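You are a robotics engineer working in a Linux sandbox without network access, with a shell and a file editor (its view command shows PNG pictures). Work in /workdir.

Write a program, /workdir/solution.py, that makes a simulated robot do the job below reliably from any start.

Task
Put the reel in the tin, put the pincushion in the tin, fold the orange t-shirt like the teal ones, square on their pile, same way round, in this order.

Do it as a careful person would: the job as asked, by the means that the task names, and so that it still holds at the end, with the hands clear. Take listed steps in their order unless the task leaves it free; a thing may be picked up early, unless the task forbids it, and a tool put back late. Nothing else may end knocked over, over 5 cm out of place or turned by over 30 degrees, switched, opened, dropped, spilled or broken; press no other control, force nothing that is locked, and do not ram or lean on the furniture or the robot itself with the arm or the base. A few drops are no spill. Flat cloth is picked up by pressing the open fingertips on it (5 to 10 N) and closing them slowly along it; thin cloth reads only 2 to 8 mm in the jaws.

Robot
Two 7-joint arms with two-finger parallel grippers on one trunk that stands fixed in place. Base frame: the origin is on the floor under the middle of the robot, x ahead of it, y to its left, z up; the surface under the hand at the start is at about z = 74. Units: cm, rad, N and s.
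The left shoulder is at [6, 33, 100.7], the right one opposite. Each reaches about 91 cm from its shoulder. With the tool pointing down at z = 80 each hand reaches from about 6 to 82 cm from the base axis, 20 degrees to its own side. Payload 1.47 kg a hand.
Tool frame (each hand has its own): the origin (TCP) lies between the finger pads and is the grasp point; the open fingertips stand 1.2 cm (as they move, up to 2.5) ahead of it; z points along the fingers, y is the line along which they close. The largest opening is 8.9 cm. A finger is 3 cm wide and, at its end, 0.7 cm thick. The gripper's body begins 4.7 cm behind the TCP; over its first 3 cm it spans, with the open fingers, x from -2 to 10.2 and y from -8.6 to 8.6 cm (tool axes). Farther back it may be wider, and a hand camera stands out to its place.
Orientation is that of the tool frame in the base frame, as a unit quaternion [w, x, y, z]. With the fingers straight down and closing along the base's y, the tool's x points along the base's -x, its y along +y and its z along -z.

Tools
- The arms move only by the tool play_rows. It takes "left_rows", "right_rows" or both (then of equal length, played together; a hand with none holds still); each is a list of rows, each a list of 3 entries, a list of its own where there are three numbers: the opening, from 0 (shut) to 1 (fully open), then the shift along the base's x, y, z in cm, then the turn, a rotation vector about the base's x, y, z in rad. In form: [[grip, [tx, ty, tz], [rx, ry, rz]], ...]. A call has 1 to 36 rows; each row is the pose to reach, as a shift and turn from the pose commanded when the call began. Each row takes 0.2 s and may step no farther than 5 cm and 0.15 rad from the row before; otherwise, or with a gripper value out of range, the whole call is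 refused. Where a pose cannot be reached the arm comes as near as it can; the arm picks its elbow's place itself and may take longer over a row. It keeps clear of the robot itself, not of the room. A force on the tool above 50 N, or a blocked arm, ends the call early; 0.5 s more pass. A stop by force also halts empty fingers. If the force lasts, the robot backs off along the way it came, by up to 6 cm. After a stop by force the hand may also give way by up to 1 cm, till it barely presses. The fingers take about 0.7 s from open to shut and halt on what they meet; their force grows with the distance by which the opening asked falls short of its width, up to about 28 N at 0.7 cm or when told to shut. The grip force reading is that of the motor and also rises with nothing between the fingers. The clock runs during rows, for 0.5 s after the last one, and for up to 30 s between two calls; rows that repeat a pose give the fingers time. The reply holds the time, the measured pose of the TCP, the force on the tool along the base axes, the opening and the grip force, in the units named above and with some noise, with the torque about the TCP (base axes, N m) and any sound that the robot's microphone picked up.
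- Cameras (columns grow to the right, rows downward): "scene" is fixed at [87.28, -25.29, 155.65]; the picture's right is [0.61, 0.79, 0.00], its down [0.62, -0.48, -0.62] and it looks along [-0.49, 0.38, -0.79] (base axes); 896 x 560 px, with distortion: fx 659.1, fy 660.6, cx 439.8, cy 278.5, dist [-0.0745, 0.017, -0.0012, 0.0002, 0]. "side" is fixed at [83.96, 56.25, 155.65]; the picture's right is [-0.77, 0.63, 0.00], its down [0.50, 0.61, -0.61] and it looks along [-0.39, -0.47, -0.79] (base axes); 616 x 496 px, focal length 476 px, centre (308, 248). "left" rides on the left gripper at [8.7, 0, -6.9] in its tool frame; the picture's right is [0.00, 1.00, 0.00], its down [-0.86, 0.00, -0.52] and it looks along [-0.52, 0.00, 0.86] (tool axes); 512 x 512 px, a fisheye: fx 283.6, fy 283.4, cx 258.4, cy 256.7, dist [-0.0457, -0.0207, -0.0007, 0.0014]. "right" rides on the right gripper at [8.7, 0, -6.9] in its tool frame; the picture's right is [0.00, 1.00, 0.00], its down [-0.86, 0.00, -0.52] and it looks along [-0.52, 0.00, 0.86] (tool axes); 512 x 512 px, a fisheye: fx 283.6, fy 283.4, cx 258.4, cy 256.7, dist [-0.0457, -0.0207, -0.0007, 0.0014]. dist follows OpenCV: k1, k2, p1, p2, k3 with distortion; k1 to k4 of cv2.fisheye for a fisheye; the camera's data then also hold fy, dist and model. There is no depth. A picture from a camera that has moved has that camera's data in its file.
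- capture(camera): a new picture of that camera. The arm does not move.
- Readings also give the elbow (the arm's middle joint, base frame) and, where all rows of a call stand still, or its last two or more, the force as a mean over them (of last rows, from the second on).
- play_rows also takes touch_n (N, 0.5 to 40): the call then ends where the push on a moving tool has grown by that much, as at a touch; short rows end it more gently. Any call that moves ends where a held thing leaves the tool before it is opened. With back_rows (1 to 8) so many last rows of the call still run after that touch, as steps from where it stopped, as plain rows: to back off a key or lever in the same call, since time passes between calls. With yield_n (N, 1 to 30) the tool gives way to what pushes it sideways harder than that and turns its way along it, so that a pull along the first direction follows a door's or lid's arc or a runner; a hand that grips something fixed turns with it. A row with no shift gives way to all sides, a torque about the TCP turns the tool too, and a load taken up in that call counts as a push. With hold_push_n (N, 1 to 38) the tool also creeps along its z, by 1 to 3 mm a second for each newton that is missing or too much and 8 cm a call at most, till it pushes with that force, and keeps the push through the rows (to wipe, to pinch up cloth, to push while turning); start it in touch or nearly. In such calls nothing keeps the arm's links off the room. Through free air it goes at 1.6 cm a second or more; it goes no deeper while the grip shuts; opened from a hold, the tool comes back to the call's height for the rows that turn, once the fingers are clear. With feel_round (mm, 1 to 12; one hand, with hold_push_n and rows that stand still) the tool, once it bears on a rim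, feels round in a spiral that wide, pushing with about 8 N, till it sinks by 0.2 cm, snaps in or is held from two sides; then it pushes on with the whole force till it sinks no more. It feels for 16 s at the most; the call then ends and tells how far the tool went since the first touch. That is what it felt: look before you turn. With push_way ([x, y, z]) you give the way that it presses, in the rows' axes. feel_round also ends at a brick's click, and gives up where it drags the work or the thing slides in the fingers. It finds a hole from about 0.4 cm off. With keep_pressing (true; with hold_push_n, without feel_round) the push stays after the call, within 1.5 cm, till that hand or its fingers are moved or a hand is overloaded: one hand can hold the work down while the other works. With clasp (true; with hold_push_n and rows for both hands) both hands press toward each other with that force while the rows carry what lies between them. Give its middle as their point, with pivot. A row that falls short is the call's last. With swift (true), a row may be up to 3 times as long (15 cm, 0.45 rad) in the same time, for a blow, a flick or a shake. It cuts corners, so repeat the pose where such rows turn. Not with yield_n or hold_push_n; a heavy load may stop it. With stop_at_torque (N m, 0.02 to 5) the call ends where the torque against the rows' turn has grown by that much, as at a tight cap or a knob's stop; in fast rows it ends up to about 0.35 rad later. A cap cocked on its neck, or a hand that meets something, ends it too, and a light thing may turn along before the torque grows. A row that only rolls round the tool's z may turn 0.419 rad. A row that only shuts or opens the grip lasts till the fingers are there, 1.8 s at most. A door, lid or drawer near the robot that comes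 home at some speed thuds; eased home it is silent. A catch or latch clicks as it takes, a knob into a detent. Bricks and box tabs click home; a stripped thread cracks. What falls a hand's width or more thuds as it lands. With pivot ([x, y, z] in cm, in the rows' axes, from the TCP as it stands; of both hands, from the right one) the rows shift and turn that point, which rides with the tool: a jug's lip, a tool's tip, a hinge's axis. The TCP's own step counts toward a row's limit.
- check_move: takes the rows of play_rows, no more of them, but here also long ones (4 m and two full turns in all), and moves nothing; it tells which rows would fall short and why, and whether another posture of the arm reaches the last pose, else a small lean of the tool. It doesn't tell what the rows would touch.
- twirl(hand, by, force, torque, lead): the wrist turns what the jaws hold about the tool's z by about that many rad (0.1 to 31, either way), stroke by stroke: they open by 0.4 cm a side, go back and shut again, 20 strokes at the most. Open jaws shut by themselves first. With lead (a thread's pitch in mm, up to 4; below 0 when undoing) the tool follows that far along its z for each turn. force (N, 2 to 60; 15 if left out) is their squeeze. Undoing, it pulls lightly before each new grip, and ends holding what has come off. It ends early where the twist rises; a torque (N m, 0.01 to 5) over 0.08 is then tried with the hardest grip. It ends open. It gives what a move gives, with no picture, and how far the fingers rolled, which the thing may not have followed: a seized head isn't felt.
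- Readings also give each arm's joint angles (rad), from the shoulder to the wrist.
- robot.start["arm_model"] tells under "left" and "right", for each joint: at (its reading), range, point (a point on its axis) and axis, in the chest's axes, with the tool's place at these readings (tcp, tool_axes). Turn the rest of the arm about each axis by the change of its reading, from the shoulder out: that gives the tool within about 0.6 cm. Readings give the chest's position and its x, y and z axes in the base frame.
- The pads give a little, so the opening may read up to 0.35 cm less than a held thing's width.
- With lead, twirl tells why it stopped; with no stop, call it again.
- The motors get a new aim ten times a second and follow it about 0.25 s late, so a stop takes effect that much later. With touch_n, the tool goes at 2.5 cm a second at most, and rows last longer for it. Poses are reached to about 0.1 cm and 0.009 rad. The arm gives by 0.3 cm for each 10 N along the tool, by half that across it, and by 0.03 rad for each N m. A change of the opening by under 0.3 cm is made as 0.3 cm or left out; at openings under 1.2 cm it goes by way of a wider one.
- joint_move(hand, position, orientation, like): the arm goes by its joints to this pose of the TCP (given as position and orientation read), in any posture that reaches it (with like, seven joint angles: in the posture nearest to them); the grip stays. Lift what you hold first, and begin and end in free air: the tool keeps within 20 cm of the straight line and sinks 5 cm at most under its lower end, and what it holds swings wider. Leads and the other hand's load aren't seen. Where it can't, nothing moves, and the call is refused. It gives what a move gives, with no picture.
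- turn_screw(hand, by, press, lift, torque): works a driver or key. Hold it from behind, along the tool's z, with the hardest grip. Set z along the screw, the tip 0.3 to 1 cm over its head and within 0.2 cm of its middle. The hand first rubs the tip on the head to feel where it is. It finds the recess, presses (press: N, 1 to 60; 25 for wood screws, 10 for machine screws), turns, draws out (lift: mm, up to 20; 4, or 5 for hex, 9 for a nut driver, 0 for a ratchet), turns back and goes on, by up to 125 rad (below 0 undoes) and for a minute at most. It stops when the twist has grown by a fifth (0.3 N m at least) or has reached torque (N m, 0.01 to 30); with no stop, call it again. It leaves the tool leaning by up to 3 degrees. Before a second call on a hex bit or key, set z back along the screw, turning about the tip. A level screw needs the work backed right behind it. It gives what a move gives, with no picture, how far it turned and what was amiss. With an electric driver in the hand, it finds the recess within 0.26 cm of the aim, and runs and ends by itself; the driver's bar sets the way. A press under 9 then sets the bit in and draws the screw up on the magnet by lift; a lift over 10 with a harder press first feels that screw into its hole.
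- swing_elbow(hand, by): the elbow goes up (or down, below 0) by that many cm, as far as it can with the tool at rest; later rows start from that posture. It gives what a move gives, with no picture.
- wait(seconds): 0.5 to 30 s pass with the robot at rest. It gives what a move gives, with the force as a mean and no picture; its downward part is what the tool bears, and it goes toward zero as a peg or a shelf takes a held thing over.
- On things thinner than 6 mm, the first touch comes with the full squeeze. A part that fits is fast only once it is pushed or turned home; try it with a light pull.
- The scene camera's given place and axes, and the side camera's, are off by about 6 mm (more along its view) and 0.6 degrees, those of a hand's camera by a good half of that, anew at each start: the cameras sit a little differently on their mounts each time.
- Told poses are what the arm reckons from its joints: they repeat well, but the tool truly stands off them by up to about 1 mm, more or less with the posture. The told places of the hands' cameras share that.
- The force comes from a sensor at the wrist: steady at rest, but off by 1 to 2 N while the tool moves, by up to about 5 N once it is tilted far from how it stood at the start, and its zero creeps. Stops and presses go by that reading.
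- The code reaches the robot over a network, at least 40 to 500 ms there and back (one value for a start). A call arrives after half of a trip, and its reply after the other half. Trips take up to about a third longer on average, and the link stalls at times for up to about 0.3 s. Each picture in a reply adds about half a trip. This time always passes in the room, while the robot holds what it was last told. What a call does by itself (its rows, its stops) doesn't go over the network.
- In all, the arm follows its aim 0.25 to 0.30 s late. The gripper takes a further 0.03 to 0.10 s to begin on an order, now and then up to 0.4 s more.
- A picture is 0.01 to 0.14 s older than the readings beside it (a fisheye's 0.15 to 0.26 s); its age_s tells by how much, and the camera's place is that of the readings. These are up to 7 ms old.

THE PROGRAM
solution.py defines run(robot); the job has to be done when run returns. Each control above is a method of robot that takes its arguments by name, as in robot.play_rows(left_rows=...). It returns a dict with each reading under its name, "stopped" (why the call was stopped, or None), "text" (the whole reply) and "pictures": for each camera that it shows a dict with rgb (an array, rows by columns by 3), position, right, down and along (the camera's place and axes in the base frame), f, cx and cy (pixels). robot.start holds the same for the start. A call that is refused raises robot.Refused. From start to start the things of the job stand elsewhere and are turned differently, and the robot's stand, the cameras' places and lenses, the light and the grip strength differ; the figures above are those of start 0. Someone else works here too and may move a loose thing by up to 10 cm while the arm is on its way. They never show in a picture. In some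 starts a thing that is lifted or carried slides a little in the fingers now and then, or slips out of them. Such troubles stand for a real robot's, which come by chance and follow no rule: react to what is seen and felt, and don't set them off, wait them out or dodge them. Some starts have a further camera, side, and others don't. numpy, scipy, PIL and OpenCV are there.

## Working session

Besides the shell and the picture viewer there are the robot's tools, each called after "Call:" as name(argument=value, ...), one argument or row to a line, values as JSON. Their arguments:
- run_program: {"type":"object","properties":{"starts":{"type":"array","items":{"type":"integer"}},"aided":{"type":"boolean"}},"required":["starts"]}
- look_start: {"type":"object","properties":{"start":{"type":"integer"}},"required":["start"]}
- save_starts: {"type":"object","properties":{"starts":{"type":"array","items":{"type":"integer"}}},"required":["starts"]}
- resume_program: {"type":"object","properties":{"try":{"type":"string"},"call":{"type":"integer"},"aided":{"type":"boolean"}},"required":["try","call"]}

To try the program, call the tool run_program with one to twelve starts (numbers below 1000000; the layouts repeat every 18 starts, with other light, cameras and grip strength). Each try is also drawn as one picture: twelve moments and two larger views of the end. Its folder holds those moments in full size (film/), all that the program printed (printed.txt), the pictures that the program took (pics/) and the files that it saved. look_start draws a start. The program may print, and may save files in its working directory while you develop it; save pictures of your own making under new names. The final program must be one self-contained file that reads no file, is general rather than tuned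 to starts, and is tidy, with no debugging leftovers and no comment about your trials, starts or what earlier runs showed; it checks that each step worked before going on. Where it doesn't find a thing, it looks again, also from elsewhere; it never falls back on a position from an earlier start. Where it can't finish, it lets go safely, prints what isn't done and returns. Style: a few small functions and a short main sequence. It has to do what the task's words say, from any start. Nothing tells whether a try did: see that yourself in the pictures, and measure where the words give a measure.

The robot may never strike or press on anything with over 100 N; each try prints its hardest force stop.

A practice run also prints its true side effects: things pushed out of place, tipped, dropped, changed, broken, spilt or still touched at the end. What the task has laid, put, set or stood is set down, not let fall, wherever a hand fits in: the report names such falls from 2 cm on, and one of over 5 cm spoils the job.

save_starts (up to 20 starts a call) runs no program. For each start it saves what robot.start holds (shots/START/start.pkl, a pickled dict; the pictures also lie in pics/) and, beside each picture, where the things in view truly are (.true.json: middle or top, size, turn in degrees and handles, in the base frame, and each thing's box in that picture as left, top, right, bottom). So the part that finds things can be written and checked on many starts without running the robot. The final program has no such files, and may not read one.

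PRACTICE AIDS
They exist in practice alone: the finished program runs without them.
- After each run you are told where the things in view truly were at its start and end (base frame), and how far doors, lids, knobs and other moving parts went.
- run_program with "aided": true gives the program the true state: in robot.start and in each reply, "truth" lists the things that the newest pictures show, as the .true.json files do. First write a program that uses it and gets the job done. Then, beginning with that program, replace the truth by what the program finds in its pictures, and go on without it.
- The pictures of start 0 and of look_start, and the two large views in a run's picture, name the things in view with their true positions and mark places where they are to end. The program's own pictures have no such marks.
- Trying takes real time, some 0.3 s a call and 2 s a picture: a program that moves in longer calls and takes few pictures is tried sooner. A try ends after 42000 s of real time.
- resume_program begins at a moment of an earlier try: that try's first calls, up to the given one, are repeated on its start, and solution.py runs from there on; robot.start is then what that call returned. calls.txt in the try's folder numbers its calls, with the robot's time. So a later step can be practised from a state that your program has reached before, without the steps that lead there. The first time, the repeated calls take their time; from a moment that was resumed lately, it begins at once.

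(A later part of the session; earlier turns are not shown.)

```bash
cd /workdir; cat src/g_pile.py src/z_main.py src/dbg.py
```

```text
# ---------------------------------------------------------------- onto the pile

def see_bundle(scene, frame, under=0.):
    return see_folded(scene, frame, under + 1.2, ('orange',))


def unreachable(scene, frame):
    """What a place of a folded shirt lacks for both hands to take it up or lay it there."""
    back = frame.reversed()
    return [-1 - scene.table.depth(frame.box().outline()).min(), 1 - space(frame.box(), scene.last['tin']),
            stretch(back, 8, APART) - 79, .25 * (stretch(back, 8, APART) - 70)]


def bring_together(rig, scene, bundle, pile):
    """Slide the pile, and if need be the folded shirt, to where both hands reach them; returns the shirt's place."""
    def pile_lacks(frame):
        return [*unreachable(scene, frame), stretch(frame.reversed(), -11, APART) - 83, .3 * (3 - space(frame.box(), bundle.box()))]

    def bundle_lacks(frame):
        fingers = np.array([frame.spot(-14, side * APART / 2) for side in (1, -1)])
        return [*unreachable(scene, frame), 2.5 - space(frame.box(), goal.box()), 3.5 - scene.table.depth(fingers).min()]

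    bundle, _ = see_bundle(scene, bundle)
    goal = settle(Frame(pile.frame.origin, bundle.way), pile_lacks)
    aside = settle(bundle, bundle_lacks)
    for _ in range(3):
        if max(bundle_lacks(bundle)) < 1.5 or bundle.near(aside, 2, 10):
            break
        slide(rig, bundle, aside, .5)
        bundle, _ = see_bundle(scene, aside)
    pile.slide_to(goal, 2.5, 12)
    return see_bundle(scene, bundle)


def lay_on_pile(rig, bundle, cloth, pile):
    """Lift the folded shirt by its fold, bring its collar to the pile's, and lay it down from there."""
    pair = Pair(rig, [bundle.moved(-8), pile.moved(-8), pile.moved(11)])
    grip = pair.take(bundle, cloth, 12)
    if grip is None:
        return False
    hang, end = extent(bundle, cloth, bundle.way, 0, 9) - grip, pile.moved(grip - 1.3)
    lifted, above, high = bundle.moved(grip + 5), end.moved(hang), PILE_HEIGHT + hang + 4
    pair.carry([(bundle.moved(grip + 1), 6, 12, 1), (lifted, high, 12, 1), (lifted.toward(above, .5), high, 20, 1),
                (above, high, 20, 1), (above, high, 20, 3)], 3.2)
    pair.carry([(end.moved(along), PILE_HEIGHT + clearance, scoop, 1) for along, clearance, scoop in
                [(hang - 1.5, hang - 1, 20), (.5 * hang, .5 * hang + 1.5, 20), (2, 4, 12), (0, 1.2, 12)]], 2.5)
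    let_go(rig, dict.fromkeys(HANDS, 1.5 * UP - pile.way))
    return True


def misfit(frame, cloth, under):
    """The largest distance between an edge of the cloth and that of the cloth under it."""
    top, below = frame.local(cloth), frame.local(under)
    return np.abs([top.min(0) - below.min(0), top.max(0) - below.max(0)]).max()


def put_on_pile(rig, scene, bundle, pile):
    for _ in range(3):
        bundle, cloth = bring_together(rig, scene, bundle, pile)
        box = rectangle(cloth, bundle.way)
        if box.length > 30 or box.width > 27:
            raise Failed('the shirt did not stay folded')
        if lay_on_pile(rig, bundle, cloth, pile.frame):
            pile.loaded = True
            if misfit(pile.frame, see_bundle(scene, pile.frame, PILE_HEIGHT)[1], pile.cloth) > 2.8:
                raise Failed('the shirt does not lie square on the pile')
            return
    raise Failed('the folded shirt could not be gripped')


# ---------------------------------------------------------------- the job

def put_down(rig, scene):
    """Lower whatever the hands hold onto the table, open them and lift them clear."""
    for hand in HANDS:
        if not rig.jaws[hand] and rig.opening(hand) > .1:
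            camera = rig.turn(hand).apply([1, 0, 0]) + 1e-3 * outward(hand, rig.place(hand))
            spot = free_spot(scene, hand) if rig.place(hand)[2] > TABLE + 14 else rig.place(hand)
            rig.move({hand: [carrying(hand, spot, height, camera) for height in (max(rig.place(hand)[2] - TABLE, 9), 9)]})
            rig.move({hand: carrying(hand, spot, .5, camera)}, step=1.5, touch_n=4)
            let_go(rig, {hand: 0 * UP}, 6)


def fold_shirt(rig, scene):
    pile, tin_home = Pile(rig, scene), scene.find('tin').middle
    try:
        frame, cloth = lay_out(rig, scene, *make_room(rig, scene, pile))
        put_on_pile(rig, scene, fold(rig, scene, frame, cloth), pile)
    finally:
        put_down(rig, scene)
        pile.slide_to(pile.home)
        return_tin(rig, scene, tin_home)


def run(robot):
    rig, scene = Rig(robot), None
    to_do = ['put the reel in the tin', 'put the pincushion in the tin', 'fold the shirt onto the pile']
    try:
        scene = Scene(rig)
        for name in ('reel', 'pincushion'):
            put_in_tin(rig, scene, name)
            to_do.pop(0)
        fold_shirt(rig, scene)
        to_do = ['see that the reel and the pincushion are still in the tin']
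        for name in ('reel', 'pincushion'):
            put_in_tin(rig, scene, name)
    except (Failed, robot.Refused) as trouble:
        print(f"Not done: {', '.join(to_do)} ({trouble}).")
        if scene:
            put_down(rig, scene)
    rig.move({hand: rig.rest(hand) for hand in HANDS})

import json, time, pickle
LOG = open('log.txt', 'w'); T0 = time.time()
def log(*a): print(*a, file=LOG, flush=True)
_call = Rig.call
def _logged(self, tool, **a):
    import sys
    r = _call(self, tool, **a); self.n = getattr(self, 'n', 0) + 1; L = self.state
    f = sys._getframe(1); who = []
    while f and len(who) < 3 and f.f_code.co_name != '<module>':
        if f.f_code.co_name not in ('move', 'picture', 'reach', 'view', 'g', '<lambda>'): who.append(f'{f.f_code.co_name}:{f.f_lineno}')
        f = f.f_back
    if tool == 'capture':
        p = r['pictures'][a['camera']]
        meta = {k: (v.tolist() if hasattr(v, 'tolist') else v) for k, v in p.items() if k != 'rgb'}
        meta['jaws'] = L.get(a['camera'] + '_opening'); meta['who'] = who; meta['truth'] = shirt_truth(self)
        name = f"c{self.n:03d}_{a['camera']}"
        json.dump(meta, open(name + '.json', 'w')); cv2.imwrite(name + '.png', p['rgb'][..., ::-1])
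        T = meta['truth']
        log(f'#{self.n} pic', name, who[:2], json.dumps([T['own_corners'], T['neck'], T['lies_open'], T['top_z']]) if T and who[-1][:3] not in ('put', 'fin', '__i', 'pic') else '')
    else:
        hs = [h for h in HANDS if h + '_rows' in a or a.get('hand') == h]
        log(f'#{self.n}', tool[:5], len(a.get('left_rows') or a.get('right_rows') or []), who[:2], 't=%.1f r=%d' % (L['clock'], time.time() - T0),
            *[f"{h[0].upper()}{np.round(self.place(h),1).tolist()} F{np.round(self.force(h),1).tolist()} o={self.opening(h)} e={L[h+'_elbow'][1]:.0f} q={np.round(L[h+'_joint angles'],1).tolist()}".replace(', ', ',') for h in hs])
        extra = [l for l in r['text'].split('\n') if not l.startswith(('left_', 'right_', 'clock', 'chest', 'left joints', 'right joints'))]
        if extra: log('   TEXT', extra)
    if L['clock'] > 470 and not S.get('late') and tool == 'capture': S['late'] = 1; raise Failed('time')
    return r
Rig.call = _logged
def shirt_truth(rig):
    for t in rig.state.get('truth') or []:
        if t['name'] == 'orange t-shirt': return t
S = {}
def r1(x): return str(np.round(x, 1).tolist()).replace(', ', ',')
def hook(name, after=None, before=None):
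    f = globals()[name]
    def g(*a, **k):
        if before: before(*a, **k)
        r = f(*a, **k)
        if after:
            try: after(r, *a, **k)
            except Exception as e: log('M hook', name, repr(e))
        return r
    globals()[name] = g
_init = Scene.__init__
def _scene(self, rig): S['rig'] = rig; S['scene'] = self; _init(self, rig)
Scene.__init__ = _scene
def snap(*a, **k): S['rig'].picture('scene')
def rel(f): tb = S['scene'].table; return f'(s{f.origin @ tb.left:.1f} d{tb.depth(f.origin):.1f} a{angle(tb.inward, f.way):.0f})'
def tr(frame=None):
    T = shirt_truth(S['rig'])
    if T: P = np.array(T['own_corners'] + [T['neck']]); return r1(P if frame is None else frame.local(P)) + f" z{T['top_z']}"
def teal(frame):
    return [(r1(frame.local(np.array(t['centre']))), round((t['yaw'] + 90 - angle(UP[::-1], frame.way) + 90) % 180 - 90)) for t in S['rig'].state.get('truth') or [] if 'teal' in t['name']]
def profile(frame, cloth, stations): return ' '.join(r1(half_widths(frame, cloth, s, stations)) for s in (1, -1))
def clock(): return 't%.0f' % S['rig'].state['clock']
_carry = Pair.carry
def _split(self, path, step):
    if len(path) != 6: return _carry(self, path, step)
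    end = path[-1][0]
    for k, part in enumerate((path[:2], path[2:4], path[4:5], path[5:])):
        r = _carry(self, part, step); S['rig'].picture('left' if k % 2 else 'right'); log('M  stage', k, r1(end.local(part[-1][0].origin)), tr(end), r1([S['rig'].force(h)[2] for h in HANDS]))
    S['end'] = end; log('M end', r1(end.origin), r1(end.way * 100))
    return r
Pair.carry = _split
hook('choose_lanes', lambda r, *a: log('M lanes', clock(), rel(r[0]), rel(r[1]), shortfall(r[1])))
hook('slide_tin', lambda r, *a: log('M tin slid'))
hook('take_flap', lambda r, rig, p, w: log('M flap', r, r1(p), 'o', rig.opening(r[0]), 'S3', r1(shirt_truth(rig)['own_corners'][3]) if shirt_truth(rig) else ''))
hook('lowest_tip', lambda r, rig, top: log('M tip', None if r is None else r1(r), 'S2,h1', r1(shirt_truth(rig)['own_corners'][2:0:-1]) if shirt_truth(rig) else ''))
hook('take_other_sleeve', lambda r, rig, *a: (log('M other', r, rig.opening('left'), rig.opening('right')), snap()))
hook('hem_corners', lambda r, *a: log('M hem', clock(), r and r1(gap(*r.values()))))
hook('pinch', lambda r, rig, grips, *a: log('M grip', r, [rig.opening(h) for h in grips]))
hook('lies_flat', lambda r, scene, frame, *a: log('M flat', clock(), r, rel(frame), tr(frame)))
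hook('slide', lambda r, rig, a, b, *c: log('M slide', rel(a), rel(b), c))
hook('press', lambda r, rig, hand, p, f: log('M press', r1(rig.place(hand)[2] - p[2]), r1(rig.force(hand))))
hook('turn_in', lambda r, rig, frame, edge, end, lift: log('M side', r1(frame.local(edge)), r1(frame.local(end))))
hook('see_strip', lambda r, *a: log('M strip', clock(), rel(r[0]), profile(*r, (2, 10, 20, 30, 37)), 'L', r1([extent(*r, r[0].way, s) for s in (6.8, 0, -6.8)])))
hook('fold_across', lambda r, rig, frame, cloth: log('M across', r1(pull_in(frame)), r and rel(r)))
def _folded(r, scene, frame, lift, colours):
    b = rectangle(r[1], r[0].way)
    log('M see', clock(), '+'.join(colours), lift, rel(r[0]), r1([b.length, b.width]), 'ends', r1([extent(*r, s * r[0].way, 0, 9) for s in (-1, 1)]), profile(*r, (-8, 0, 7)),
        teal(r[0]) if lift > 3 else '', tr(r[0]) if 'orange' in colours else '')
    if 'end' in S and lift < 3: log('M  stage', 4, tr(S.pop('end')))
hook('see_folded', _folded)
hook('misfit', lambda r, f, c, u: log('M misfit', r1(r), r1(f.local(c).min(0) - f.local(u).min(0)), r1(f.local(c).max(0) - f.local(u).max(0))))
hook('pick', lambda r, rig, sc, name, hand: log('M pick', name, hand, r))
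VAR = {0: (0, 0, 2, 18, 3.4, .8, 2.5), 1: (1.5, 0, .5, 20.5, 3.4, .8, 2.5), 5: (-1, 1.5, 2, 18, 4.2, 1.2, 2.5), 6: (0, 1.5, .5, 20.5, 4.2, .6, 4),
       7: (1.5, 1.5, 2, 18, 3.4, 0, 4), 9: (-1, 0, .5, 15.5, 3.4, .8, 4), 15: (0, 1.5, 2, 20.5, 3.4, .8, 1), 16: (0, 0, .5, 22.5, 3.4, .8, 2.5),
       3: (1.5, 0, 2, 20.5, 4.2, 1.2, 2.5), 11: (0, 1.5, 2, 18, 3.4, .8, 2.5), 2: (-1, 0, 2, 20.5, 3.4, .8, 2.5), 4: (0, 0, .5, 18, 4.2, 1.2, 4)}
_run = run
def run(robot):
    global SLEEVE_LIFT, SLEEVE_DRAW, CORNER_LIFT, PEAK, LANDING, SINK, OVERLAP
    v = VAR.get(which(robot), VAR[0]); SLEEVE_LIFT, SLEEVE_DRAW, CORNER_LIFT, PEAK, LANDING, SINK, OVERLAP = v; log('M var', which(robot), v)
    _run(robot)
```

```bash
cd /workdir; cat src/b_vision.py src/c_tin.py
```

```text
# ---------------------------------------------------------------- seeing

HUES = {'orange': (12, 34, .4), 'red': (-15, 11, .42), 'blue': (205, 245, .33), 'teal': (150, 192, .25),
        'yellow': (36, 70, .25)}     # from, to, least saturation


def project(picture, points):
    """Pixel columns and rows of points, and whether the camera has a free view of them."""
    axes = np.array([picture['right'], picture['down'], picture['along']], 'f4')
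    x, y, z = np.moveaxis((points - np.array(picture['position'])).astype('f4') @ axes.T, -1, 0)
    k = picture.get('dist', np.zeros(5))
    if picture.get('model') == 'fisheye':
        r = np.hypot(x, y) + 1e-6
        theta = np.arctan2(r, z)
        scale = theta * np.polyval([*k[3::-1], 1], theta ** 2) / r
        u, v = x * scale, y * scale
        between_fingers = (np.abs(u) < .29) & (v < .5) & ((picture.get('jaws') or 0) > 8.5)
        free = (theta < 1.) & ((v < .06) | between_fingers)
    else:
        u, v = x / np.maximum(z, 1), y / np.maximum(z, 1)
        r2 = np.minimum(u * u + v * v, 2)
        scale = np.polyval([k[4], k[1], k[0], 1], r2)
        u, v, free = u * scale, v * scale, (z > 1) & (r2 < 1.2)
    u, v = u * picture['f'] + picture['cx'], v * picture.get('fy', picture['f']) + picture['cy']
    height, width = picture['rgb'].shape[:2]
    return u.astype('f4'), v.astype('f4'), free & (u > 1) & (v > 1) & (u < width - 2) & (v < height - 2)


class Map:
    """A picture redrawn to scale on a square of a plane, level unless other axes are given."""

    def __init__(self, picture, middle, half, cell, rows=(1, 0, 0), columns=(0, 1, 0)):
        self.cell, self.axes = cell, np.array([rows, columns], float)
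        self.origin = middle - half * self.axes.sum(0)
        size = int(2 * half / cell) + 1
        self.points = self.spot(np.moveaxis(np.indices((size, size)), 0, -1))
        u, v, self.seen = project(picture, self.points)
        self.rgb = cv2.remap(picture['rgb'], u, v, cv2.INTER_LINEAR)
        hsv = cv2.cvtColor(cv2.blur(self.rgb.astype('f4') / 255, (2, 2)), cv2.COLOR_RGB2HSV)
        self.hue, self.saturation, self.value = (hsv[..., 0] + 30) % 360 - 30, hsv[..., 1], hsv[..., 2]

    def spot(self, index):
        return self.origin + np.asarray(index) @ self.axes * self.cell

    def sample(self, image, points):
        index = (points - self.origin) @ self.axes.T / self.cell
        return ndimage.map_coordinates(image.astype('f4'), np.moveaxis(index, -1, 0), order=1)

    def colour(self, name):
        low, high, strength = HUES[name]
        return (self.hue > low) & (self.hue < high) & (self.saturation > strength) & (self.value > .1) & self.seen

    def morph(self, mask, operation, width):
        size = int(width / self.cell) | 1
        disc = cv2.getStructuringElement(cv2.MORPH_ELLIPSE, (size, size))
        return cv2.morphologyEx(mask.astype('u1'), operation, disc) > 0

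    def area(self, mask):
        return mask.sum() * self.cell ** 2

    def blobs(self, mask, least, most=np.inf):
        """The filled patches of a mask with an area in the given range, largest first."""
        labels, _ = ndimage.label(ndimage.binary_fill_holes(mask))
        areas = np.bincount(labels.ravel()) * self.cell ** 2
        return [labels == i for i in np.argsort(-areas) if i and least < areas[i] < most]

    def whole(self, mask):
        """Whether a patch lies entirely within what was seen."""
        rim = ndimage.binary_dilation(mask, iterations=2)
        return self.seen[rim].all() and not (rim[[0, -1]].any() or rim[:, [0, -1]].any())

    def box(self, mask):
        """Middle, long direction, length and width of the smallest rectangle round a patch."""
        middle, (a, b), turn = cv2.minAreaRect(np.argwhere(mask).astype('f4'))
        turn = np.radians(turn if a >= b else turn + 90)
        return Thing(self.spot(middle), np.array([np.cos(turn), np.sin(turn)]) @ self.axes,
                     (max(a, b) + .5) * self.cell, (min(a, b) + .5) * self.cell)


class Thing:
    """A rectangle on the table."""

    def __init__(self, middle, way, length, width):
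        self.middle, self.way, self.length, self.width = middle, way, length, width

    def distance(self, points):
        """How far points lie outside the rectangle (below 0: inside)."""
        offset = points - self.middle
        along = np.abs(offset @ self.way) - self.length / 2
        side = np.abs(offset @ across(self.way)) - self.width / 2
        return np.hypot(np.maximum(along, 0), np.maximum(side, 0)) + np.minimum(np.maximum(along, side), 0)

    def outline(self):
        grid = np.linspace(-.5, .5, 5)
        return np.array([self.middle + a * self.length * self.way + b * self.width * across(self.way)
                         for a in grid for b in grid if .5 in (abs(a), abs(b))])


def brightness_steps(picture, middle):
    """Places in the table's plane where bright meets dark, each with the way to the dark side."""
    view = Map(picture, at(middle, TABLE), 80, .5)
    slope = np.stack(np.gradient(cv2.GaussianBlur(np.log(view.value + .03), (0, 0), 1.5)), -1)
    steep = np.linalg.norm(slope, axis=-1)
    strong = ndimage.binary_erosion(view.seen, iterations=5) & (steep > .035) & ~view.morph(
        view.saturation > .4, cv2.MORPH_DILATE, 4)
    return np.hstack([view.points[strong][:, :2], -slope[strong] / steep[strong][:, None]])


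def longest_step(steps, way, low, high):
    """The weight and the place along way of the longest straight step that gets darker that way."""
    votes, places = np.histogram(steps[steps[:, 2:] @ way[:2] > .97, :2] @ way[:2], np.arange(low, high, .5))
    votes = ndimage.gaussian_filter1d(votes.astype(float), 2)
    return votes.max(), places[votes.argmax()] + .25


class Table:
    """The table's near edge: the longest straight step from bright floor to dark top."""

    def __init__(self, pictures):
        steps = np.concatenate([brightness_steps(picture, (50, -15)) for picture in pictures])
        ways = [turned([1, 0, 0], degrees) for degrees in np.arange(-65, 65.1, .5)]
        self.inward = max(ways, key=lambda way: longest_step(steps, way, 28, 70)[0])
        self.left = across(self.inward)
        weight, self.near = longest_step(steps, self.inward, 28, 70)
        if not weight:
            raise Failed("the table's edge was not found")

    def free_to_right(self, picture, p):
        """How far the table is seen to go on to the right of p."""
        weight, end = longest_step(brightness_steps(picture, p), self.left, p @ self.left - 50, p @ self.left - 10)
        return p @ self.left - end if weight > 4 else 0

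    def depth(self, points):
        return points @ self.inward - self.near

    def spot(self, sideways, depth, height=0.):
        return self.left * sideways + self.inward * (self.near + depth) + UP * (TABLE + height)

    def covers(self, points):
        return (self.depth(points) > -2) & (self.depth(points) < 66)


def see_small(view, on_table, colour):
    """The reel (orange, with pale ends) or the pincushion (red, on a pale base)."""
    coloured = view.colour(colour) & on_table
    if colour == 'red':
        found = view.blobs(view.morph(coloured, cv2.MORPH_OPEN, 1.2), 5, 30)
    else:
        least = view.rgb.min(-1)
        pale = (least > 1.35 * np.median(least[on_table & view.seen])) & on_table
        shirt = view.morph(view.morph(coloured, cv2.MORPH_CLOSE, .6), cv2.MORPH_OPEN, 5)
        coloured &= ~view.morph(shirt, cv2.MORPH_DILATE, 1)
        pale &= view.morph(coloured, cv2.MORPH_DILATE, 2)
        found = view.blobs(view.morph(view.morph(coloured | pale, cv2.MORPH_CLOSE, .6), cv2.MORPH_OPEN, 1.6), 5, 30)
        found = [b for b in found if view.area(b & pale) > .35 and view.area(b & coloured) > 2]
        found.sort(key=lambda b: -view.area(b & pale))
    return next((view.box(b) for b in found if view.whole(b)), None)


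def see_tin(view, on_table):
    mask = view.morph(view.colour('blue') & on_table, cv2.MORPH_CLOSE, 1.5)
    found = view.blobs(view.morph(mask, cv2.MORPH_OPEN, .8), 90, 280)
    return next((view.box(b) for b in found if view.whole(b)), None)


def see_pile(view, on_table):
    """The teal pile, with its direction toward the collar."""
    found = view.blobs(view.morph(view.colour('teal') & on_table, cv2.MORPH_OPEN, 2), 250, 800)
    if not found or not view.whole(found[0]):
        return None
    pile = view.box(found[0])
    shade = np.log(view.value + .03)
    marks = np.abs(ndimage.gaussian_filter(shade, .3 / view.cell) - ndimage.gaussian_filter(shade, 1. / view.cell))
    ends = [Thing(pile.middle + sign * 5.5 * pile.way, pile.way, 6, 11).distance(view.points) < 0 for sign in (1, -1)]
    if marks[ends[1]].mean() > marks[ends[0]].mean():
        pile.way = -pile.way
    return pile


def see_shirt(view, on_table, colours=('orange',)):
    """The largest patch of cloth in the given colours, or None."""
    mask = view.morph(np.any([view.colour(name) for name in colours], axis=0) & on_table, cv2.MORPH_CLOSE, .8)
    found = view.blobs(view.morph(mask, cv2.MORPH_OPEN, .8), 120)
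    return found[0] if found else None


def see_heap(view, on_table):
    mask = see_shirt(view, on_table)
    return view.box(mask) if mask is not None and view.whole(mask) else None


SEEN_AT = {'reel': 1.6, 'pincushion': 2.2, 'tin': 3.2, 'pile': 4., 'shirt': 1.}    # height of each outline


def see(name, picture, table, near=None):
    """Find a thing in a picture, near a given place or anywhere on the table; None if it isn't there."""
    z = TABLE + SEEN_AT[name]
    if near is None:
        view = Map(picture, at(picture['position'], z), 55, .25)
    else:
        view = Map(picture, at(near, z), 34 if name in ('pile', 'shirt') else 22, .15)
    on_table = table.covers(view.points) & view.seen
    if not on_table.any():
        return None
    if name in ('reel', 'pincushion'):
        return see_small(view, on_table, 'orange' if name == 'reel' else 'red')
    return {'tin': see_tin, 'pile': see_pile, 'shirt': see_heap}[name](view, on_table)


# ---------------------------------------------------------------- looking round

def overlook(hand, target, height):
    """A pose from which the hand's camera sees the target from about that far above."""
    way = outward(hand, target)
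    for tilt in range(8, 71, 2) if gap(target, SHOULDER[hand]) > 53 else range(8, -25, -2):
        z, sight = lean(way, tilt), lean(way, tilt - 8)
        eye = at(target, TABLE) - sight * height
        p = eye - 8.7 * wrist_axes(hand, eye, z)[:, 0] + 6.9 * z
        cramp = max(0, 33 - wrist(hand, p, z) @ way)
        p += way * cramp
        if cramp < 1 and np.linalg.norm(wrist(hand, p, z)) < REACH:
            break
    return p, rolled(hand, p, z, 0)


class Scene:
    """What is known of the table and where the things were last seen."""

    def __init__(self, rig):
        self.rig, self.last, self.picture = rig, {}, None
        pictures = [dict(rig.state['pictures'][h], jaws=rig.opening(h)) for h in HANDS]
        for hand in HANDS:
            rig.unwind(hand, np.array([48., 27. * SIDE[hand], 108.]), 24)
        pictures = [rig.picture(h) for h in HANDS] + pictures
        self.table = Table(pictures)
        for name in SEEN_AT:
            self.last[name] = next(filter(None, (see(name, p, self.table) for p in pictures)), None)

    def view(self, target, height, hand=None):
        """A picture of the target from above, taken by the given hand or else the nearer one."""
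        hand = hand or nearest_hand(target)
        self.rig.reach({hand: overlook(hand, target, height)})
        self.picture = self.rig.picture(hand)
        return self.picture

    def find(self, name, hand=None):
        """Look closely at a thing where it was last seen; if it isn't there, search the table."""
        height = 40 if name in ('pile', 'shirt') else 30
        hands = [hand] if hand else HANDS
        lookouts = [(h, SHOULDER[h] + far * np.array([np.cos(a), np.sin(a), 0]))
                    for far in (60, 76) for a in (0, -.8, .6) for h in hands if a * SIDE[h] < .5 or h == 'right']
        for lookout in [None] + lookouts:
            if lookout:
                self.last[name] = see(name, self.view(lookout[1], 46, lookout[0]), self.table) or self.last[name]
            for _ in range(3):
                guess = self.last[name]
                if guess is None:
                    break
                self.last[name] = thing = see(name, self.view(guess.middle, height, hand), self.table, guess.middle)
                if thing and gap(thing.middle, guess.middle) < 5:
                    return thing
        raise Failed(f'the {name} was not found')


# ---------------------------------------------------------------- reel and pincushion

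WIDTH = {'reel': 3., 'pincushion': 4.2}


def standing(p, turn, clearance):
    """The TCP's place when the pads' ends are at p and the fingertips clear the table by so much."""
    z = turn.apply(UP)
    return at(p - 1.2 * z, TABLE + clearance - TIPS * z[2] + 1.5 * np.hypot(z[0], z[1]))


def tilt_of(turn):
    return np.degrees(np.arccos(np.clip(-turn.apply(UP)[2], -1, 1)))


def grips(name, thing, hand, picture):
    """Ways to take a thing as (orientation, width), those with free room and little lean first."""
    view = Map(picture, thing.middle, 9, .2)
    clutter = (view.saturation > .35) & (thing.distance(view.points) > .8)
    if name == 'reel':
        ways = [(across(thing.way), 3., 0), (thing.way, 4.4, 12)]
    else:
        ways = [(Rot.from_rotvec(UP * a).apply(across(outward(hand, thing.middle))), 4.2, 5 * abs(a))
                for a in np.linspace(-1.5, 1.5, 9)]
    rated = []
    for closing, width, dislike in ways:
        turn = upright(hand, at(thing.middle, TABLE + 6), closing)
        if turn is not None:
            fingers = Thing(thing.middle, closing, width + 5, 3.6).distance(view.points) < 0
            rated.append((dislike + tilt_of(turn) + 8 * view.area(clutter & fingers), turn, width))
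    return [r[1:] for r in sorted(rated, key=lambda r: r[0])]


def holds(rig, hand, width):
    return abs(rig.opening(hand) - width) < 1.6


def pick(rig, scene, name, hand):
    """Take the reel or the pincushion; returns its width in the jaws and the tool's lean, or None."""
    thing = scene.find(name, hand)
    ways = grips(name, thing, hand, rig.picture(hand))
    if not ways:
        return None
    turn, width = ways[0]
    p = standing(thing.middle, turn, .4)
    rig.reach({hand: (p + 7 * UP, turn, width + 2.2)})
    again = see(name, rig.picture(hand), scene.table, thing.middle)
    if again and gap(again.middle, thing.middle) > 1.5:
        scene.last[name] = again
        return None
    rig.move({hand: (p, turn, None)}, step=2, touch_n=6)
    if rig.place(hand)[2] < p[2] + .8:
        rig.move({hand: (None, None, 0, 2)})
    if rig.jaws[hand] or not holds(rig, hand, width):
        rig.move({hand: [(None, None, width + 2.2), (p + 10 * UP, None, None)]})
        return None
    rig.move({hand: (p + 10 * UP, None, None)}, step=2.5)
    return width, tilt_of(turn)


def set_down(rig, hand, spot, turn, floor, width):
    """Lower what the hand holds until it stands on the floor at spot, let go and rise."""
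    p = standing(spot, turn, floor + .4)
    rig.reach({hand: (p + 8 * UP, turn)})
    if holds(rig, hand, width):
        rig.move({hand: (p + 3.5 * UP, turn, None)}, step=2.5)
        rig.move({hand: (p - .3 * UP, turn, None)}, step=1, touch_n=3)
        rig.move({hand: [(None, None, width + 1.4, 3), (p + 10 * UP, None, None)]}, step=2.5)
    rig.move({hand: (None, None, OPEN)})


def free_spot(scene, hand):
    """A clear place on the table that both hands reach, for passing a thing on."""
    spots = np.array([scene.table.spot(s, d) for s in range(-50, 51, 2) for d in range(6, 30, 2)])
    room = np.min([t.distance(spots) for t in scene.last.values() if t], axis=0)
    far = [max(gap(p, SHOULDER[OTHER[hand]]), gap(p, SHOULDER[hand])) for p in spots]
    return spots[np.argmin(far + 10 * np.maximum(7 - room, 0))]


def slot(scene, name, tin):
    """The place in the tin for a thing: in the half that the other thing leaves free."""
    other = scene.last['reel' if name == 'pincushion' else 'pincushion']
    inside = other and tin.distance(other.middle) < 0
    halves = [tin.middle + sign * 2.9 * tin.way for sign in (1, -1)]
    return max(halves, key=lambda p: gap(p, other.middle) if inside else -np.linalg.norm(p[:2]))


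def put_in_tin(rig, scene, name):
    for _ in range(8):
        tin = scene.find('tin')
        thing = scene.find(name)
        if tin.distance(thing.middle) < -1:
            return
        hand = nearest_hand(thing.middle, tin.middle)
        passing = max(gap(t.middle, SHOULDER[hand]) for t in (thing, tin)) > 78
        hand = nearest_hand(thing.middle) if passing else hand
        passing = passing and hand != nearest_hand(tin.middle)
        held = pick(rig, scene, name, hand)
        if not held:
            rig.move({hand: (None, None, OPEN)})
            continue
        width, tilt = held
        if passing:
            spot = free_spot(scene, hand)
            closings, floor = [across(outward(hand, spot))], 0
        else:
            tin = scene.find('tin', hand)
            spot, closings, floor = slot(scene, name, tin), [across(tin.way), tin.way], .4
        turns = [upright(hand, at(spot, TABLE + 8), c, tilt) for c in closings]
        turn = min((t for t in turns if t is not None), key=lambda t: tilt_of(t) // 12)
        set_down(rig, hand, spot, turn, floor, width)
        scene.last[name] = Thing(spot, tin.way, 4, 4)
    raise Failed(f'the {name} could not be put in the tin')
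```

```bash
cd /workdir; cat src/d_shape.py
```

```text
# ---------------------------------------------------------------- the shirt's shape

# halves of outlines, as (how far from the hem, how far from the middle line)
FLAT = np.array([(0, 15.7), (25.5, 15.7), (24.5, 20), (31.5, 25), (38.5, 14.5), (43, 7), (41, 4), (40.5, 0)])
LANE = np.array([(-1, 18), (21, 18), (23, 19.5), (30, 25.5), (42, 25.5), (49, 12)])    # what a lay sweeps
WIDE_LANE = np.array([(-1, 18), (13, 18), (15, 23.5), (35, 25.5), (50, 25.5)])         # with the hem landing aside
HEM_DEPTH = 46.     # how far from the table's edge the hem lies for folding
PILE_HEIGHT = 4.2


class Frame:
    """A place on the table with a direction; for the flat shirt, the middle of its hem and the way to its collar."""

    def __init__(self, origin, way):
        self.origin, self.way, self.left = at(origin, TABLE), level(way), across(way)

    def spot(self, along, side=0):
        return self.origin + along * self.way + side * self.left

    def local(self, points):
        return (points - self.origin) @ np.array([self.way, self.left]).T

    def moved(self, along):
        return Frame(self.spot(along), self.way)

    def reversed(self):
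        return Frame(self.origin, -self.way)

    def toward(self, other, share):
        return Frame(self.origin + (other.origin - self.origin) * share, turned(self.way, angle(self.way, other.way) * share))

    def near(self, other, distance, degrees):
        return gap(self.origin, other.origin) < distance and abs(angle(self.way, other.way)) < degrees

    def box(self, length=23., width=19.):
        return Thing(self.origin, self.way, length, width)


def outside(half, points):
    """How far points (along, side) lie outside the outline that has the given half."""
    outline = np.concatenate([half, half[::-1] * (1, -1)]).astype('f4')
    return -np.array([cv2.pointPolygonTest(outline, (float(a), float(b)), True) for a, b in points])


def fit(half, rim, frame):
    """The frame near the given one in which the outline fits the rim's points best."""
    def moved(x):
        way = turned(frame.way, 3 * x[2])
        return Frame(frame.spot(20) + at(x, 0) - 20 * way, way)

    x = np.ones(3) * .1
    for scale in (2., .5):
        x = least_squares(lambda x: outside(half, moved(x - 10).local(rim)), x + 10, loss='cauchy', f_scale=scale,
                          diff_step=.01, max_nfev=15).x - 10
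    return moved(x)


def settle(frame, lacks):
    """The frame near the given one that leaves little of the lacks, which are lengths that count above 0."""
    def moved(x):
        return Frame(frame.origin + at(x, 0), turned(frame.way, 5 * x[2]))

    return moved(least_squares(lambda x: np.r_[.08 * (x - 20), np.maximum(lacks(moved(x - 20)), 0)], np.full(3, 20.),
                               diff_step=.01, max_nfev=25).x - 20)


def rectangle(cloth, way):
    """The rectangle that fits the cloth's hull, with its direction near the given one."""
    frame = Frame(cloth.mean(0), way)
    hull = cv2.convexHull(frame.local(cloth).astype('f4'))[:, 0]
    edges = (np.roll(hull, -1, 0) - hull) @ [1, 1j]
    frame = Frame(frame.origin, turned(way, np.angle(np.abs(edges) @ np.exp(4j * np.angle(edges)), deg=True) / 4))
    m = cv2.moments(cv2.convexHull(frame.local(cloth).astype('f4')))
    return Thing(frame.spot(m['m10'] / m['m00'], m['m01'] / m['m00']), frame.way,
                 np.sqrt(12 * m['mu20'] / m['m00']), np.sqrt(12 * m['mu02'] / m['m00']))


def extent(frame, cloth, direction, offset, band=.8):
    """How far the cloth reaches along a direction from the frame's origin, on the line at offset to its left."""
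    q = Frame(frame.origin, direction).local(cloth)
    return q[np.abs(q[:, 1] - offset) < band, 0].max(initial=-np.inf)


def look_at_cloth(scene, target, height=48, lift=.4, colours=('orange',)):
    """Points of the cloth that lies so far above the table, and of its free rim."""
    view = Map(scene.view(target, height), at(target, TABLE + lift), 44, .2)
    depth = scene.table.depth(view.points)
    mask = see_shirt(view, (depth > -3) & (depth < 66) & (scene.last['tin'].distance(view.points) > 0), colours)
    if mask is None:
        raise Failed('the cloth is not where it was left')
    scene.last['pile' if 'teal' in colours else 'shirt'] = view.box(mask)
    rim = mask & ~ndimage.binary_erosion(mask) & ndimage.binary_erosion(view.seen, iterations=3) & (depth > 1)
    return view.points[mask], view.points[rim][::3]


def see_folded(scene, frame, lift, colours):
    """The frame at the middle of folded cloth that lies about at the given frame, and the cloth's points."""
    for _ in range(3):
        cloth, _ = look_at_cloth(scene, frame.origin, 40, lift, colours)
        box, guess = rectangle(cloth, frame.way), frame
        frame = Frame(box.middle, box.way)
        if gap(frame.origin, guess.origin) < 7:
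            break
    return frame, cloth


# ---------------------------------------------------------------- making room

def radius(p):
    return min(gap(p, SHOULDER[hand]) for hand in HANDS)


def stretch(frame, along, apart):
    """How far the farther hand is from its shoulder when both hold the shirt so far from its hem and so far apart."""
    return max(gap(frame.spot(along, -SIDE[hand] * apart / 2), SHOULDER[hand]) for hand in HANDS)


def room(frame, half, thing):
    return outside(half, frame.local(thing.outline())).min()


def space(a, b):
    """The gap between two rectangles (below 0: they overlap)."""
    ways = np.array([a.way, across(a.way), b.way, across(b.way)]).T
    a, b = a.outline() @ ways, b.outline() @ ways
    return max((a.min(0) - b.max(0)).max(), (b.min(0) - a.max(0)).max())


def press(rig, hand, p, force):
    """Lower a hand onto what lies at p or a little below, until it presses with about that force."""
    free = rig.force(hand)[2]
    rig.move({hand: (p + 2 * UP, None, None)})
    rig.move({hand: (p - .6 * UP, None, None)}, step=.5, touch_n=3)
    for _ in range(4):
        missing = force - rig.force(hand)[2] + free
        if abs(missing) < 1.5:
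            break
        rig.move({hand: (rig.place(hand) - np.clip(missing / 15, -.3, .4) * UP, None, None)})


def slide(rig, here, there, top=0.):
    """Press the open fingertips on cloth at one frame's origin and slide it along to the other frame."""
    hand = nearest_hand(here.origin, there.origin)
    far = max(here, there, key=lambda frame: gap(frame.origin, SHOULDER[hand]))
    camera = angle(far.way, outward(hand, far.origin))

    def pose(frame, clearance):
        p, turn, _ = touching(hand, frame.origin, clearance, turned(frame.way, camera))
        return p + 1.2 * turn.apply(UP), turn, OPEN

    rig.reach({hand: pose(here, top + 7)})
    low = pose(here, top)[0]
    press(rig, hand, low, 5)
    top += rig.place(hand)[2] - low[2]
    count = 2 + int(gap(here.origin, there.origin) / 6 + abs(angle(here.way, there.way)) / 25)
    rig.move({hand: [pose(here.toward(there, share), top) for share in np.linspace(0, 1, count)]}, step=2)
    rig.move({hand: (rig.place(hand) + 6 * UP, None, None)})


class Pile:
    """The teal pile, which is slid about as a whole, also with the shirt on it."""

    def __init__(self, rig, scene):
        self.rig, self.scene, self.loaded = rig, scene, False
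        found = scene.find('pile')
        self.frame, self.cloth = Frame(found.middle, found.way), None
        self.home = self.look()

    def look(self):
        colours = ('teal', 'orange') if self.loaded else ('teal',)
        self.frame, self.cloth = see_folded(self.scene, self.frame, PILE_HEIGHT + self.loaded, colours)
        return self.frame

    def slide_to(self, goal, distance=2., degrees=8.):
        for _ in range(4):
            if self.look().near(goal, distance, degrees):
                return
            slide(self.rig, self.frame, goal, PILE_HEIGHT + .7 * self.loaded)
            self.frame = goal
        raise Failed('the pile did not slide to its place')


def shortfall(lane):
    """By how much the hands fall short of laying the hem at the lane's end and folding it there."""
    return next((short for short in np.arange(0, 35, .5)
                 if stretch(lane, 2 + short, 26) < 85.5 and radius(lane.spot(2 + short)) < 87), 35)


def choose_lanes(scene):
    """Where the shirt is first laid, hem away from the robot, and where it is then laid flat for folding.

    Both are the same unless one hand hardly reaches onto the table; then the second runs along the table's edge.
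    """
    table, tin, pile = scene.table, scene.last['tin'], scene.last['pile']

    def cost(frame, effort):
        return 9 * max(2 - room(frame, LANE, pile), 0) + .25 * max(1 - room(frame, WIDE_LANE, tin), 0) + effort

    start = pile.middle @ table.left
    first = min((Frame(table.spot(start + s, HEM_DEPTH), -table.inward) for s in range(15, 60)),
                key=lambda f: cost(f, .3 * stretch(f, 7, 26) + 3 * max(stretch(f, 25, 44) - 86, 0)))
    if min(shortfall(first), shortfall(Frame(table.spot(0, HEM_DEPTH), first.way))) < 14:
        return first, first
    way = -table.left * SIDE[OTHER[nearest_hand(first.origin)]]
    return first, min((Frame(table.spot(start + s, d), way) for s in range(45, 75) for d in range(20, 27)),
                      key=lambda f: cost(f, 3 * max(stretch(f, 2, 26) - 83, stretch(f, 43, 26) - 88, 0)
                                         - table.depth(f.origin) + .6 * f.origin @ way))


def slide_tin(rig, scene, goal):
    """Take the tin by its rim and slide it to the goal."""
    tin = scene.last['tin']
    hand, shift = nearest_hand(tin.middle, goal), at(goal - tin.middle, 0)
    walls = [(tin.middle + sign * (size / 2 - .4) * normal, normal, dislike) for sign in (1, -1)
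             for normal, size, dislike in ((across(tin.way), tin.width, 0), (tin.way, tin.length, 25))]
    rated = []
    for p, normal, dislike in walls:
        turn = upright(hand, at(max(p, p + shift, key=lambda p: gap(p, SHOULDER[hand])), TABLE + 8), normal)
        if turn is not None:
            rated.append((dislike + tilt_of(turn), tips_at(p, turn, 1.5), turn))
    if not rated:
        return
    _, p, turn = min(rated, key=lambda r: r[0])
    rig.reach({hand: (p + 7 * UP, turn, 2.6)})
    rig.move({hand: (p + 3 * UP, None, None)})
    rig.move({hand: (p, None, None)}, step=1.5, touch_n=6)
    if rig.place(hand)[2] < p[2] + .8:
        rig.move({hand: [(None, None, 0), (p + shift, None, None), (None, None, 2.6)]}, step=1.5)
    rig.move({hand: (rig.place(hand) + 8 * UP, None, None)}, step=2.5)
    tin.middle = tin.middle + shift


def make_room(rig, scene, pile):
    """Slide the pile and the tin aside where they keep the hands from the shirt; returns the lanes."""
    def clearance(shift):
        moved = Thing(tin.middle + shift, tin.way, tin.length, tin.width)
        return min(room(first, WIDE_LANE, moved), room(lane, LANE, moved))

    table, (first, lane) = scene.table, choose_lanes(scene)
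    aside = first.origin @ table.left
    if first is lane and aside > 12:
        aside = min(aside, table.free_to_right(scene.view(pile.frame.origin, 40), pile.frame.origin) - 13)
        if aside > 3:
            pile.slide_to(Frame(pile.frame.origin - aside * table.left, table.inward), 3, 12)
            first, lane = choose_lanes(scene)
    for _ in range(3):
        tin = scene.find('tin')
        if clearance(0) > 0:
            break
        shifts = [table.left * s + table.inward * d for s in range(22) for d in range(-14, 17, 2)
                  if d >= min(0, 11 - table.depth(tin.middle))]
        slide_tin(rig, scene, tin.middle + min(shifts, key=lambda s: np.linalg.norm(s) + 9 * max(1.2 - clearance(s), 0)
                                               + max(radius(tin.middle + s) - 74, 0)))
    return first, lane


def return_tin(rig, scene, home):
    for _ in range(4):
        if gap(scene.find('tin').middle, home) < 1.5:
            return
        slide_tin(rig, scene, home)
    raise Failed('the tin is not back in its place')
```

```bash
cd /workdir; cat src/e_air.py
```

```text
# ---------------------------------------------------------------- holding cloth

def has_cloth(rig, *hands):
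    return all(.1 < rig.opening(hand) < 1.8 for hand in hands)


def pinch(rig, grips, depth, scoop=0):
    """Gather an edge of the cloth with one or both hands; grips gives each (edge point, inward way, camera's side).

    The inner finger pins the cloth so far from its edge while the outer one, lower by the scoop, sweeps up to it.
    """
    width, starts, ends = depth + 1.9, {}, {}
    for hand, (edge, inward, camera) in grips.items():
        p, turn, _ = touching(hand, edge + depth * inward, -.05, camera, scoop * np.sign(across(camera) @ inward), scoop > 0)
        ends[hand] = p + UP * width / 2 * abs(turn.apply([0, 1, 0])[2])
        starts[hand] = ends[hand] - inward * width / 2, turn
    rig.reach({hand: (p + 5 * UP, turn, width) for hand, (p, turn) in starts.items()})
    free = {hand: rig.force(hand)[2] for hand in grips}
    rig.move({hand: (p, None, None, 3) for hand, (p, _) in starts.items()})
    closing = {}
    for hand, (p, _) in starts.items():
        z = rig.place(hand)[2] - np.clip((7 - rig.force(hand)[2] + free[hand]) / 22, -.6, .4)
        closing[hand] = [(at(p, z), None, None), (at(ends[hand], z), None, 0, 3)]
    rig.move(closing)
    if not has_cloth(rig, *grips):
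        let_go(rig, {hand: -inward * 2 for hand, (_, inward, _) in grips.items()})
        return False
    return True


def let_go(rig, sweeps, width=3.2):
    """Open the hands, sweep each along its vector so that the gathered edge lies down, and rise."""
    ways = {}
    for hand, sweep in sweeps.items():
        p = rig.place(hand) + UP * width / 2 * abs(rig.turn(hand).apply([0, 1, 0])[2])
        ways[hand] = [(p, None, width), (p + sweep, None, None, 1 + int(np.linalg.norm(sweep) / 2)), (p + sweep + 9 * UP, None, None)]
    rig.move(ways, step=3.6)


def spread(frame, span, cameras, path):
    """Waypoints for both hands, span apart across the frame, from (along, clearance) pairs."""
    return {hand: [carrying(hand, frame.spot(along, SIDE[hand] * span / 2), clearance, cameras[hand])
                   for along, clearance in path] for hand in HANDS}


# ---------------------------------------------------------------- opening the shirt by its sleeves

HANG = np.array([59., 17., 131.])     # where the left hand holds the shirt up
HANG_WAY = np.array([-.47, .88, 0.])  # where the held tip points then, so that the other sleeve hangs toward the right hand


def find_flap(scene, toward=None):
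    """The flap that sticks out farthest from the heap, or toward a given side: its middle and the way it points."""
    heap = scene.find('shirt')
    view = Map(scene.picture, at(heap.middle, TABLE + 1), 36, .2)
    mask = see_shirt(view, scene.table.covers(view.points))
    cloth, blunt = view.points[mask], view.points[view.morph(mask, cv2.MORPH_OPEN, 5 if toward is None else 2.5)]
    tip = blunt[(np.linalg.norm(blunt - cloth.mean(0), axis=1) if toward is None else blunt @ toward).argmax()]
    flap = cloth[np.linalg.norm(cloth - tip, axis=1) < (6 if toward is None else 4.2)].mean(0)
    return flap, level(unit(tip - flap) + unit(tip - cloth.mean(0)))


def take_flap(rig, p, way):
    """Grip a flap across, with the left hand if it can; returns the hand and whether the tip is on the camera's side."""
    rated = []
    for hand, side, twist in product(HANDS, (1, -1), (0, 15, -15, 30, -30)):
        camera = side * turned(way, twist)
        turn = squared(hand, at(p, TABLE + 6), camera, beside(hand, p, across(camera)))
        if turn is not None:
            strain = tilt_of(turn) + max(abs(roll_of(hand, p, turn)) - 125, 0) + 20 * (side != SIDE[hand])
            rated.append((strain + .8 * abs(twist) + 55 * (hand == 'right'), hand, side, turn))
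    if not rated:
        raise Failed('the shirt is out of reach')
    _, hand, side, turn = min(rated, key=lambda r: r[0])
    slant = turn.apply(UP) @ way
    low = tips_at(p + way * (.7 + 2 * max(slant, 0)), turn, .3 - .3 * abs(slant))
    rig.reach({hand: (low + 6 * UP, turn, 5.6)})
    rig.move({hand: [(low, None, None, 3), (None, None, 0)]})
    return hand, side


def rise(rig, hand):
    """A waypoint that lifts the shirt off the table."""
    here = rig.place(hand)
    return carrying(hand, here - 6 * outward(hand, here), 38, rig.turn(hand).apply([1, 0, 0]) + 1e-3 * outward(hand, here))


def pass_flap(rig, scene, lane, side):
    """Lay the flap that the right hand holds within the left hand's reach, pointing to the table's edge."""
    inward, spot = scene.table.inward, lane.spot(HEM_DEPTH - 8)
    camera = -side * inward
    rig.move({'right': [rise(rig, 'right'), carrying('right', spot + 30 * inward, 42, camera),
                        carrying('right', spot + 5 * inward, 8, camera), carrying('right', spot, .5, camera),
                        (None, None, 5.), carrying('right', spot, 9, camera)]})
    scene.last['shirt'] = Thing(spot + 14 * inward, inward, 36, 18)


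def take_sleeve(rig, scene, lane, toward):
    """Get the heap's outermost flap into the left hand; returns whether its tip is on the camera's side."""
    for _ in range(5):
        hand, side = take_flap(rig, *find_flap(scene, toward))
        if not has_cloth(rig, hand):
            let_go(rig, {hand: 0 * UP}, 5.6)
        elif hand == 'left':
            return side
        else:
            pass_flap(rig, scene, lane, side)
            toward = -scene.table.inward
    raise Failed('the shirt could not be picked up')


def side_look(target, z, back, tilt=58, jaws=OPEN):
    """The right hand's pose at height z that points at the target from so far away."""
    p = at(target - back * outward('right', target), z)
    return p, rolled('right', p, lean(outward('right', p), tilt), 0), jaws


def lowest_ray(picture, top, ahead):
    """The line of sight to the hanging shirt that dips most steeply in the direction ahead, or None."""
    view = Map(picture, top - 42 * UP, 28, .15, rows=-UP, columns=across(ahead))
    found = view.blobs(view.morph(view.colour('orange'), cv2.MORPH_OPEN, .6), 8)
    if not found:
        return None
    cloth = view.points[found[0]]
    low = cloth[cloth[:, 2] < cloth[:, 2].min() + .4]
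    return unit(low[np.linalg.norm(low - low[low[:, 2].argmin()], axis=1) < 4].mean(0) - picture['position'])


def lowest_tip(rig, top):
    """The lowest tip of the shirt that hangs from top, from two looks of the right hand side by side; or None."""
    ahead, eyes, rays = turned(outward('right', top), -15), [], []
    p, turn, _ = side_look(top, 92, 14, 63)
    for shift in (-7, 7):
        rig.move({'right': [(p + shift * across(ahead), turn, OPEN), (None, None, None)]})
        picture = rig.picture('right')
        eyes.append(np.array(picture['position']))
        rays.append(lowest_ray(picture, top, ahead))
        if rays[-1] is None:
            return None
    far = np.linalg.lstsq(np.stack([rays[0], -rays[1]], 1), eyes[1] - eyes[0], rcond=None)[0]
    a, b = (eye + f * ray for eye, f, ray in zip(eyes, far, rays))
    return (a + b) / 2 if np.linalg.norm(a - b) < 2.5 and gap(a, top) < 15 and a[2] > TABLE + 6 else None


def take_other_sleeve(rig, side):
    """Hold the shirt up with the left hand and grip its lowest tip with the right one."""
    top = HANG - 8 * HANG_WAY - 4 * outward('left', HANG)
    turn = squared('left', HANG, side * HANG_WAY, outward('left', HANG))
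    rig.move({'left': [rise(rig, 'left'), (HANG, turn, None), (None, None, None, 2)],
              'right': [(None, None, OPEN), side_look(top - 7 * across(outward('right', top)), 92, 17)]})
    for attempt in range(4):
        if not has_cloth(rig, 'left'):
            break
        tip = lowest_tip(rig, top)
        if tip is None:
            rig.move({'left': (HANG - 5 * UP, None, None)})
        else:
            z = tip[2] + 2 + .6 * attempt
            rig.move({'right': [side_look(tip, z + 1.5, 8, 70, 5.), side_look(tip, z, -.3, 71, 5.), (None, None, 0)]}, step=4)
            if has_cloth(rig, *HANDS):
                return True
            rig.move({'right': [(None, None, 5.), side_look(tip, z, 9, 68)]})
    return False


def open_by_sleeves(rig, scene, lane, toward):
    """Take the shirt by both sleeves and lay it down with its hem flat and away from the robot."""
    table, side = scene.table, take_sleeve(rig, scene, lane, toward)
    if not take_other_sleeve(rig, side):
        rig.move({'right': rig.rest('right')})
        put_down(rig, scene)
        return False
    span = np.linalg.norm(np.subtract(*[rig.place(h) + 1.5 * rig.turn(h).apply(UP) for h in HANDS])) + 3
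    frame = Frame(lane.spot(HEM_DEPTH, 2.5), table.inward)
    far = next((d for d in range(31, 0, -1) if stretch(frame.moved(d).reversed(), 0, span) < 88), 0)
    near = np.clip(far - 26, -3, 4)
    rig.move(spread(frame, span, {'left': side * table.left, 'right': table.left},
                    [(far, 37), (far, 28), (near, 14), (near / 2 + 4, 10), (9, 1.5)]), step=4.2)
    let_go(rig, {hand: table.left * SIDE[hand] for hand in HANDS}, 3.5)
    return True


# ---------------------------------------------------------------- laying it flat by its hem

def hem_corners(cloth, rim, ahead):
    """The ends of the cloth's straight far edge, for the left and the right hand; None if it is no hem."""
    def on_edge(way):
        return np.sum(rim @ way > (cloth @ way).max() - 1.2)

    frame = Frame(cloth.mean(0), max((turned(ahead, a) for a in range(-36, 37, 2)), key=on_edge))
    q = frame.local(cloth)
    far = q[q[:, 0] > q[:, 0].max() - 3.]
    sides = np.sort(far[:, 1])
    run = max(np.split(sides, np.flatnonzero(np.diff(sides) > 1) + 1), key=np.ptp)
    if not 27 < np.ptp(run) < 35:
        return None
    return {hand: frame.spot(extent(frame, cloth, frame.way, end - 2.5 * SIDE[hand]), end)
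            for hand, end in (('left', run[-1]), ('right', run[0]))}


def lay_by_hem(rig, corners, now, lane):
    """Lift the shirt by the corners of its hem, so that it hangs open, and lay it collar first in the lane."""
    hem = Frame((corners['left'] + corners['right']) / 2, -across(corners['left'] - corners['right']))
    if not pinch(rig, {h: (corners[h] - 2 * hem.way, -SIDE[h] * hem.left, hem.way) for h in HANDS}, 2.8):
        return False
    span = min(gap(*corners.values()) - 3.6, 26.4)
    lifted, start = now.moved(43).reversed(), lane.moved(max(43, 38 + shortfall(lane))).reversed()
    length = gap(start.origin, lane.spot(2 + shortfall(lane)))
    ways = spread(hem, span, dict.fromkeys(HANDS, hem.way), [(-4, 10)])
    for frame in (lifted.toward(start, share) for share in np.linspace(0, 1, 4)):
        for hand, way in spread(frame, span, dict.fromkeys(HANDS, frame.way), [(0, 46)]).items():
            ways[hand] += way
    rig.move(ways, step=4.6)
    rig.move(spread(start, span, dict.fromkeys(HANDS, start.way), [(0, 39), (30, 4), (length, .8)]), step=4)
    let_go(rig, dict.fromkeys(HANDS, 0 * UP), 4.4)
    return True


def lies_flat(scene, frame, cloth, rim):
    """Whether the shirt lies face down with its body smooth and its shoulders out."""
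    q = frame.local(rim)
    body = np.abs(outside(FLAT, q[q[:, 0] < 22]))
    view = Map(scene.picture, frame.spot(24), 14, .3)
    shoulders = [extent(frame, cloth, frame.way, side, 2) for side in (-6, 6)]
    out = all(along > 39 or scene.table.depth(frame.spot(along, side)) < 1 for along, side in zip(shoulders, (-6, 6)))
    return len(body) > 60 and np.percentile(body, 85) < 2 and out and view.area(view.colour('yellow')) < 10


def lay_out(rig, scene, first, lane):
    """Bring the shirt from its heap to lie flat and face down in the lane; returns its frame and its points."""
    now, toward, laid = None, None, False
    for _ in range(8):
        if now is None:
            now = first if open_by_sleeves(rig, scene, first, toward) else None
            toward, laid = scene.table.left, False
            continue
        cloth, rim = look_at_cloth(scene, now.spot(24 if laid else 29), 48 if laid else 40)
        if laid:
            frame = fit(FLAT, rim, lane.moved(shortfall(lane)))
            if lies_flat(scene, frame, cloth, rim):
                return frame, cloth
        corners = hem_corners(cloth, rim, -now.way)
        if corners is None:
            now = None
        elif lay_by_hem(rig, corners, now, lane):
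            now, laid = lane, True
    raise Failed('the shirt could not be laid out flat')
```

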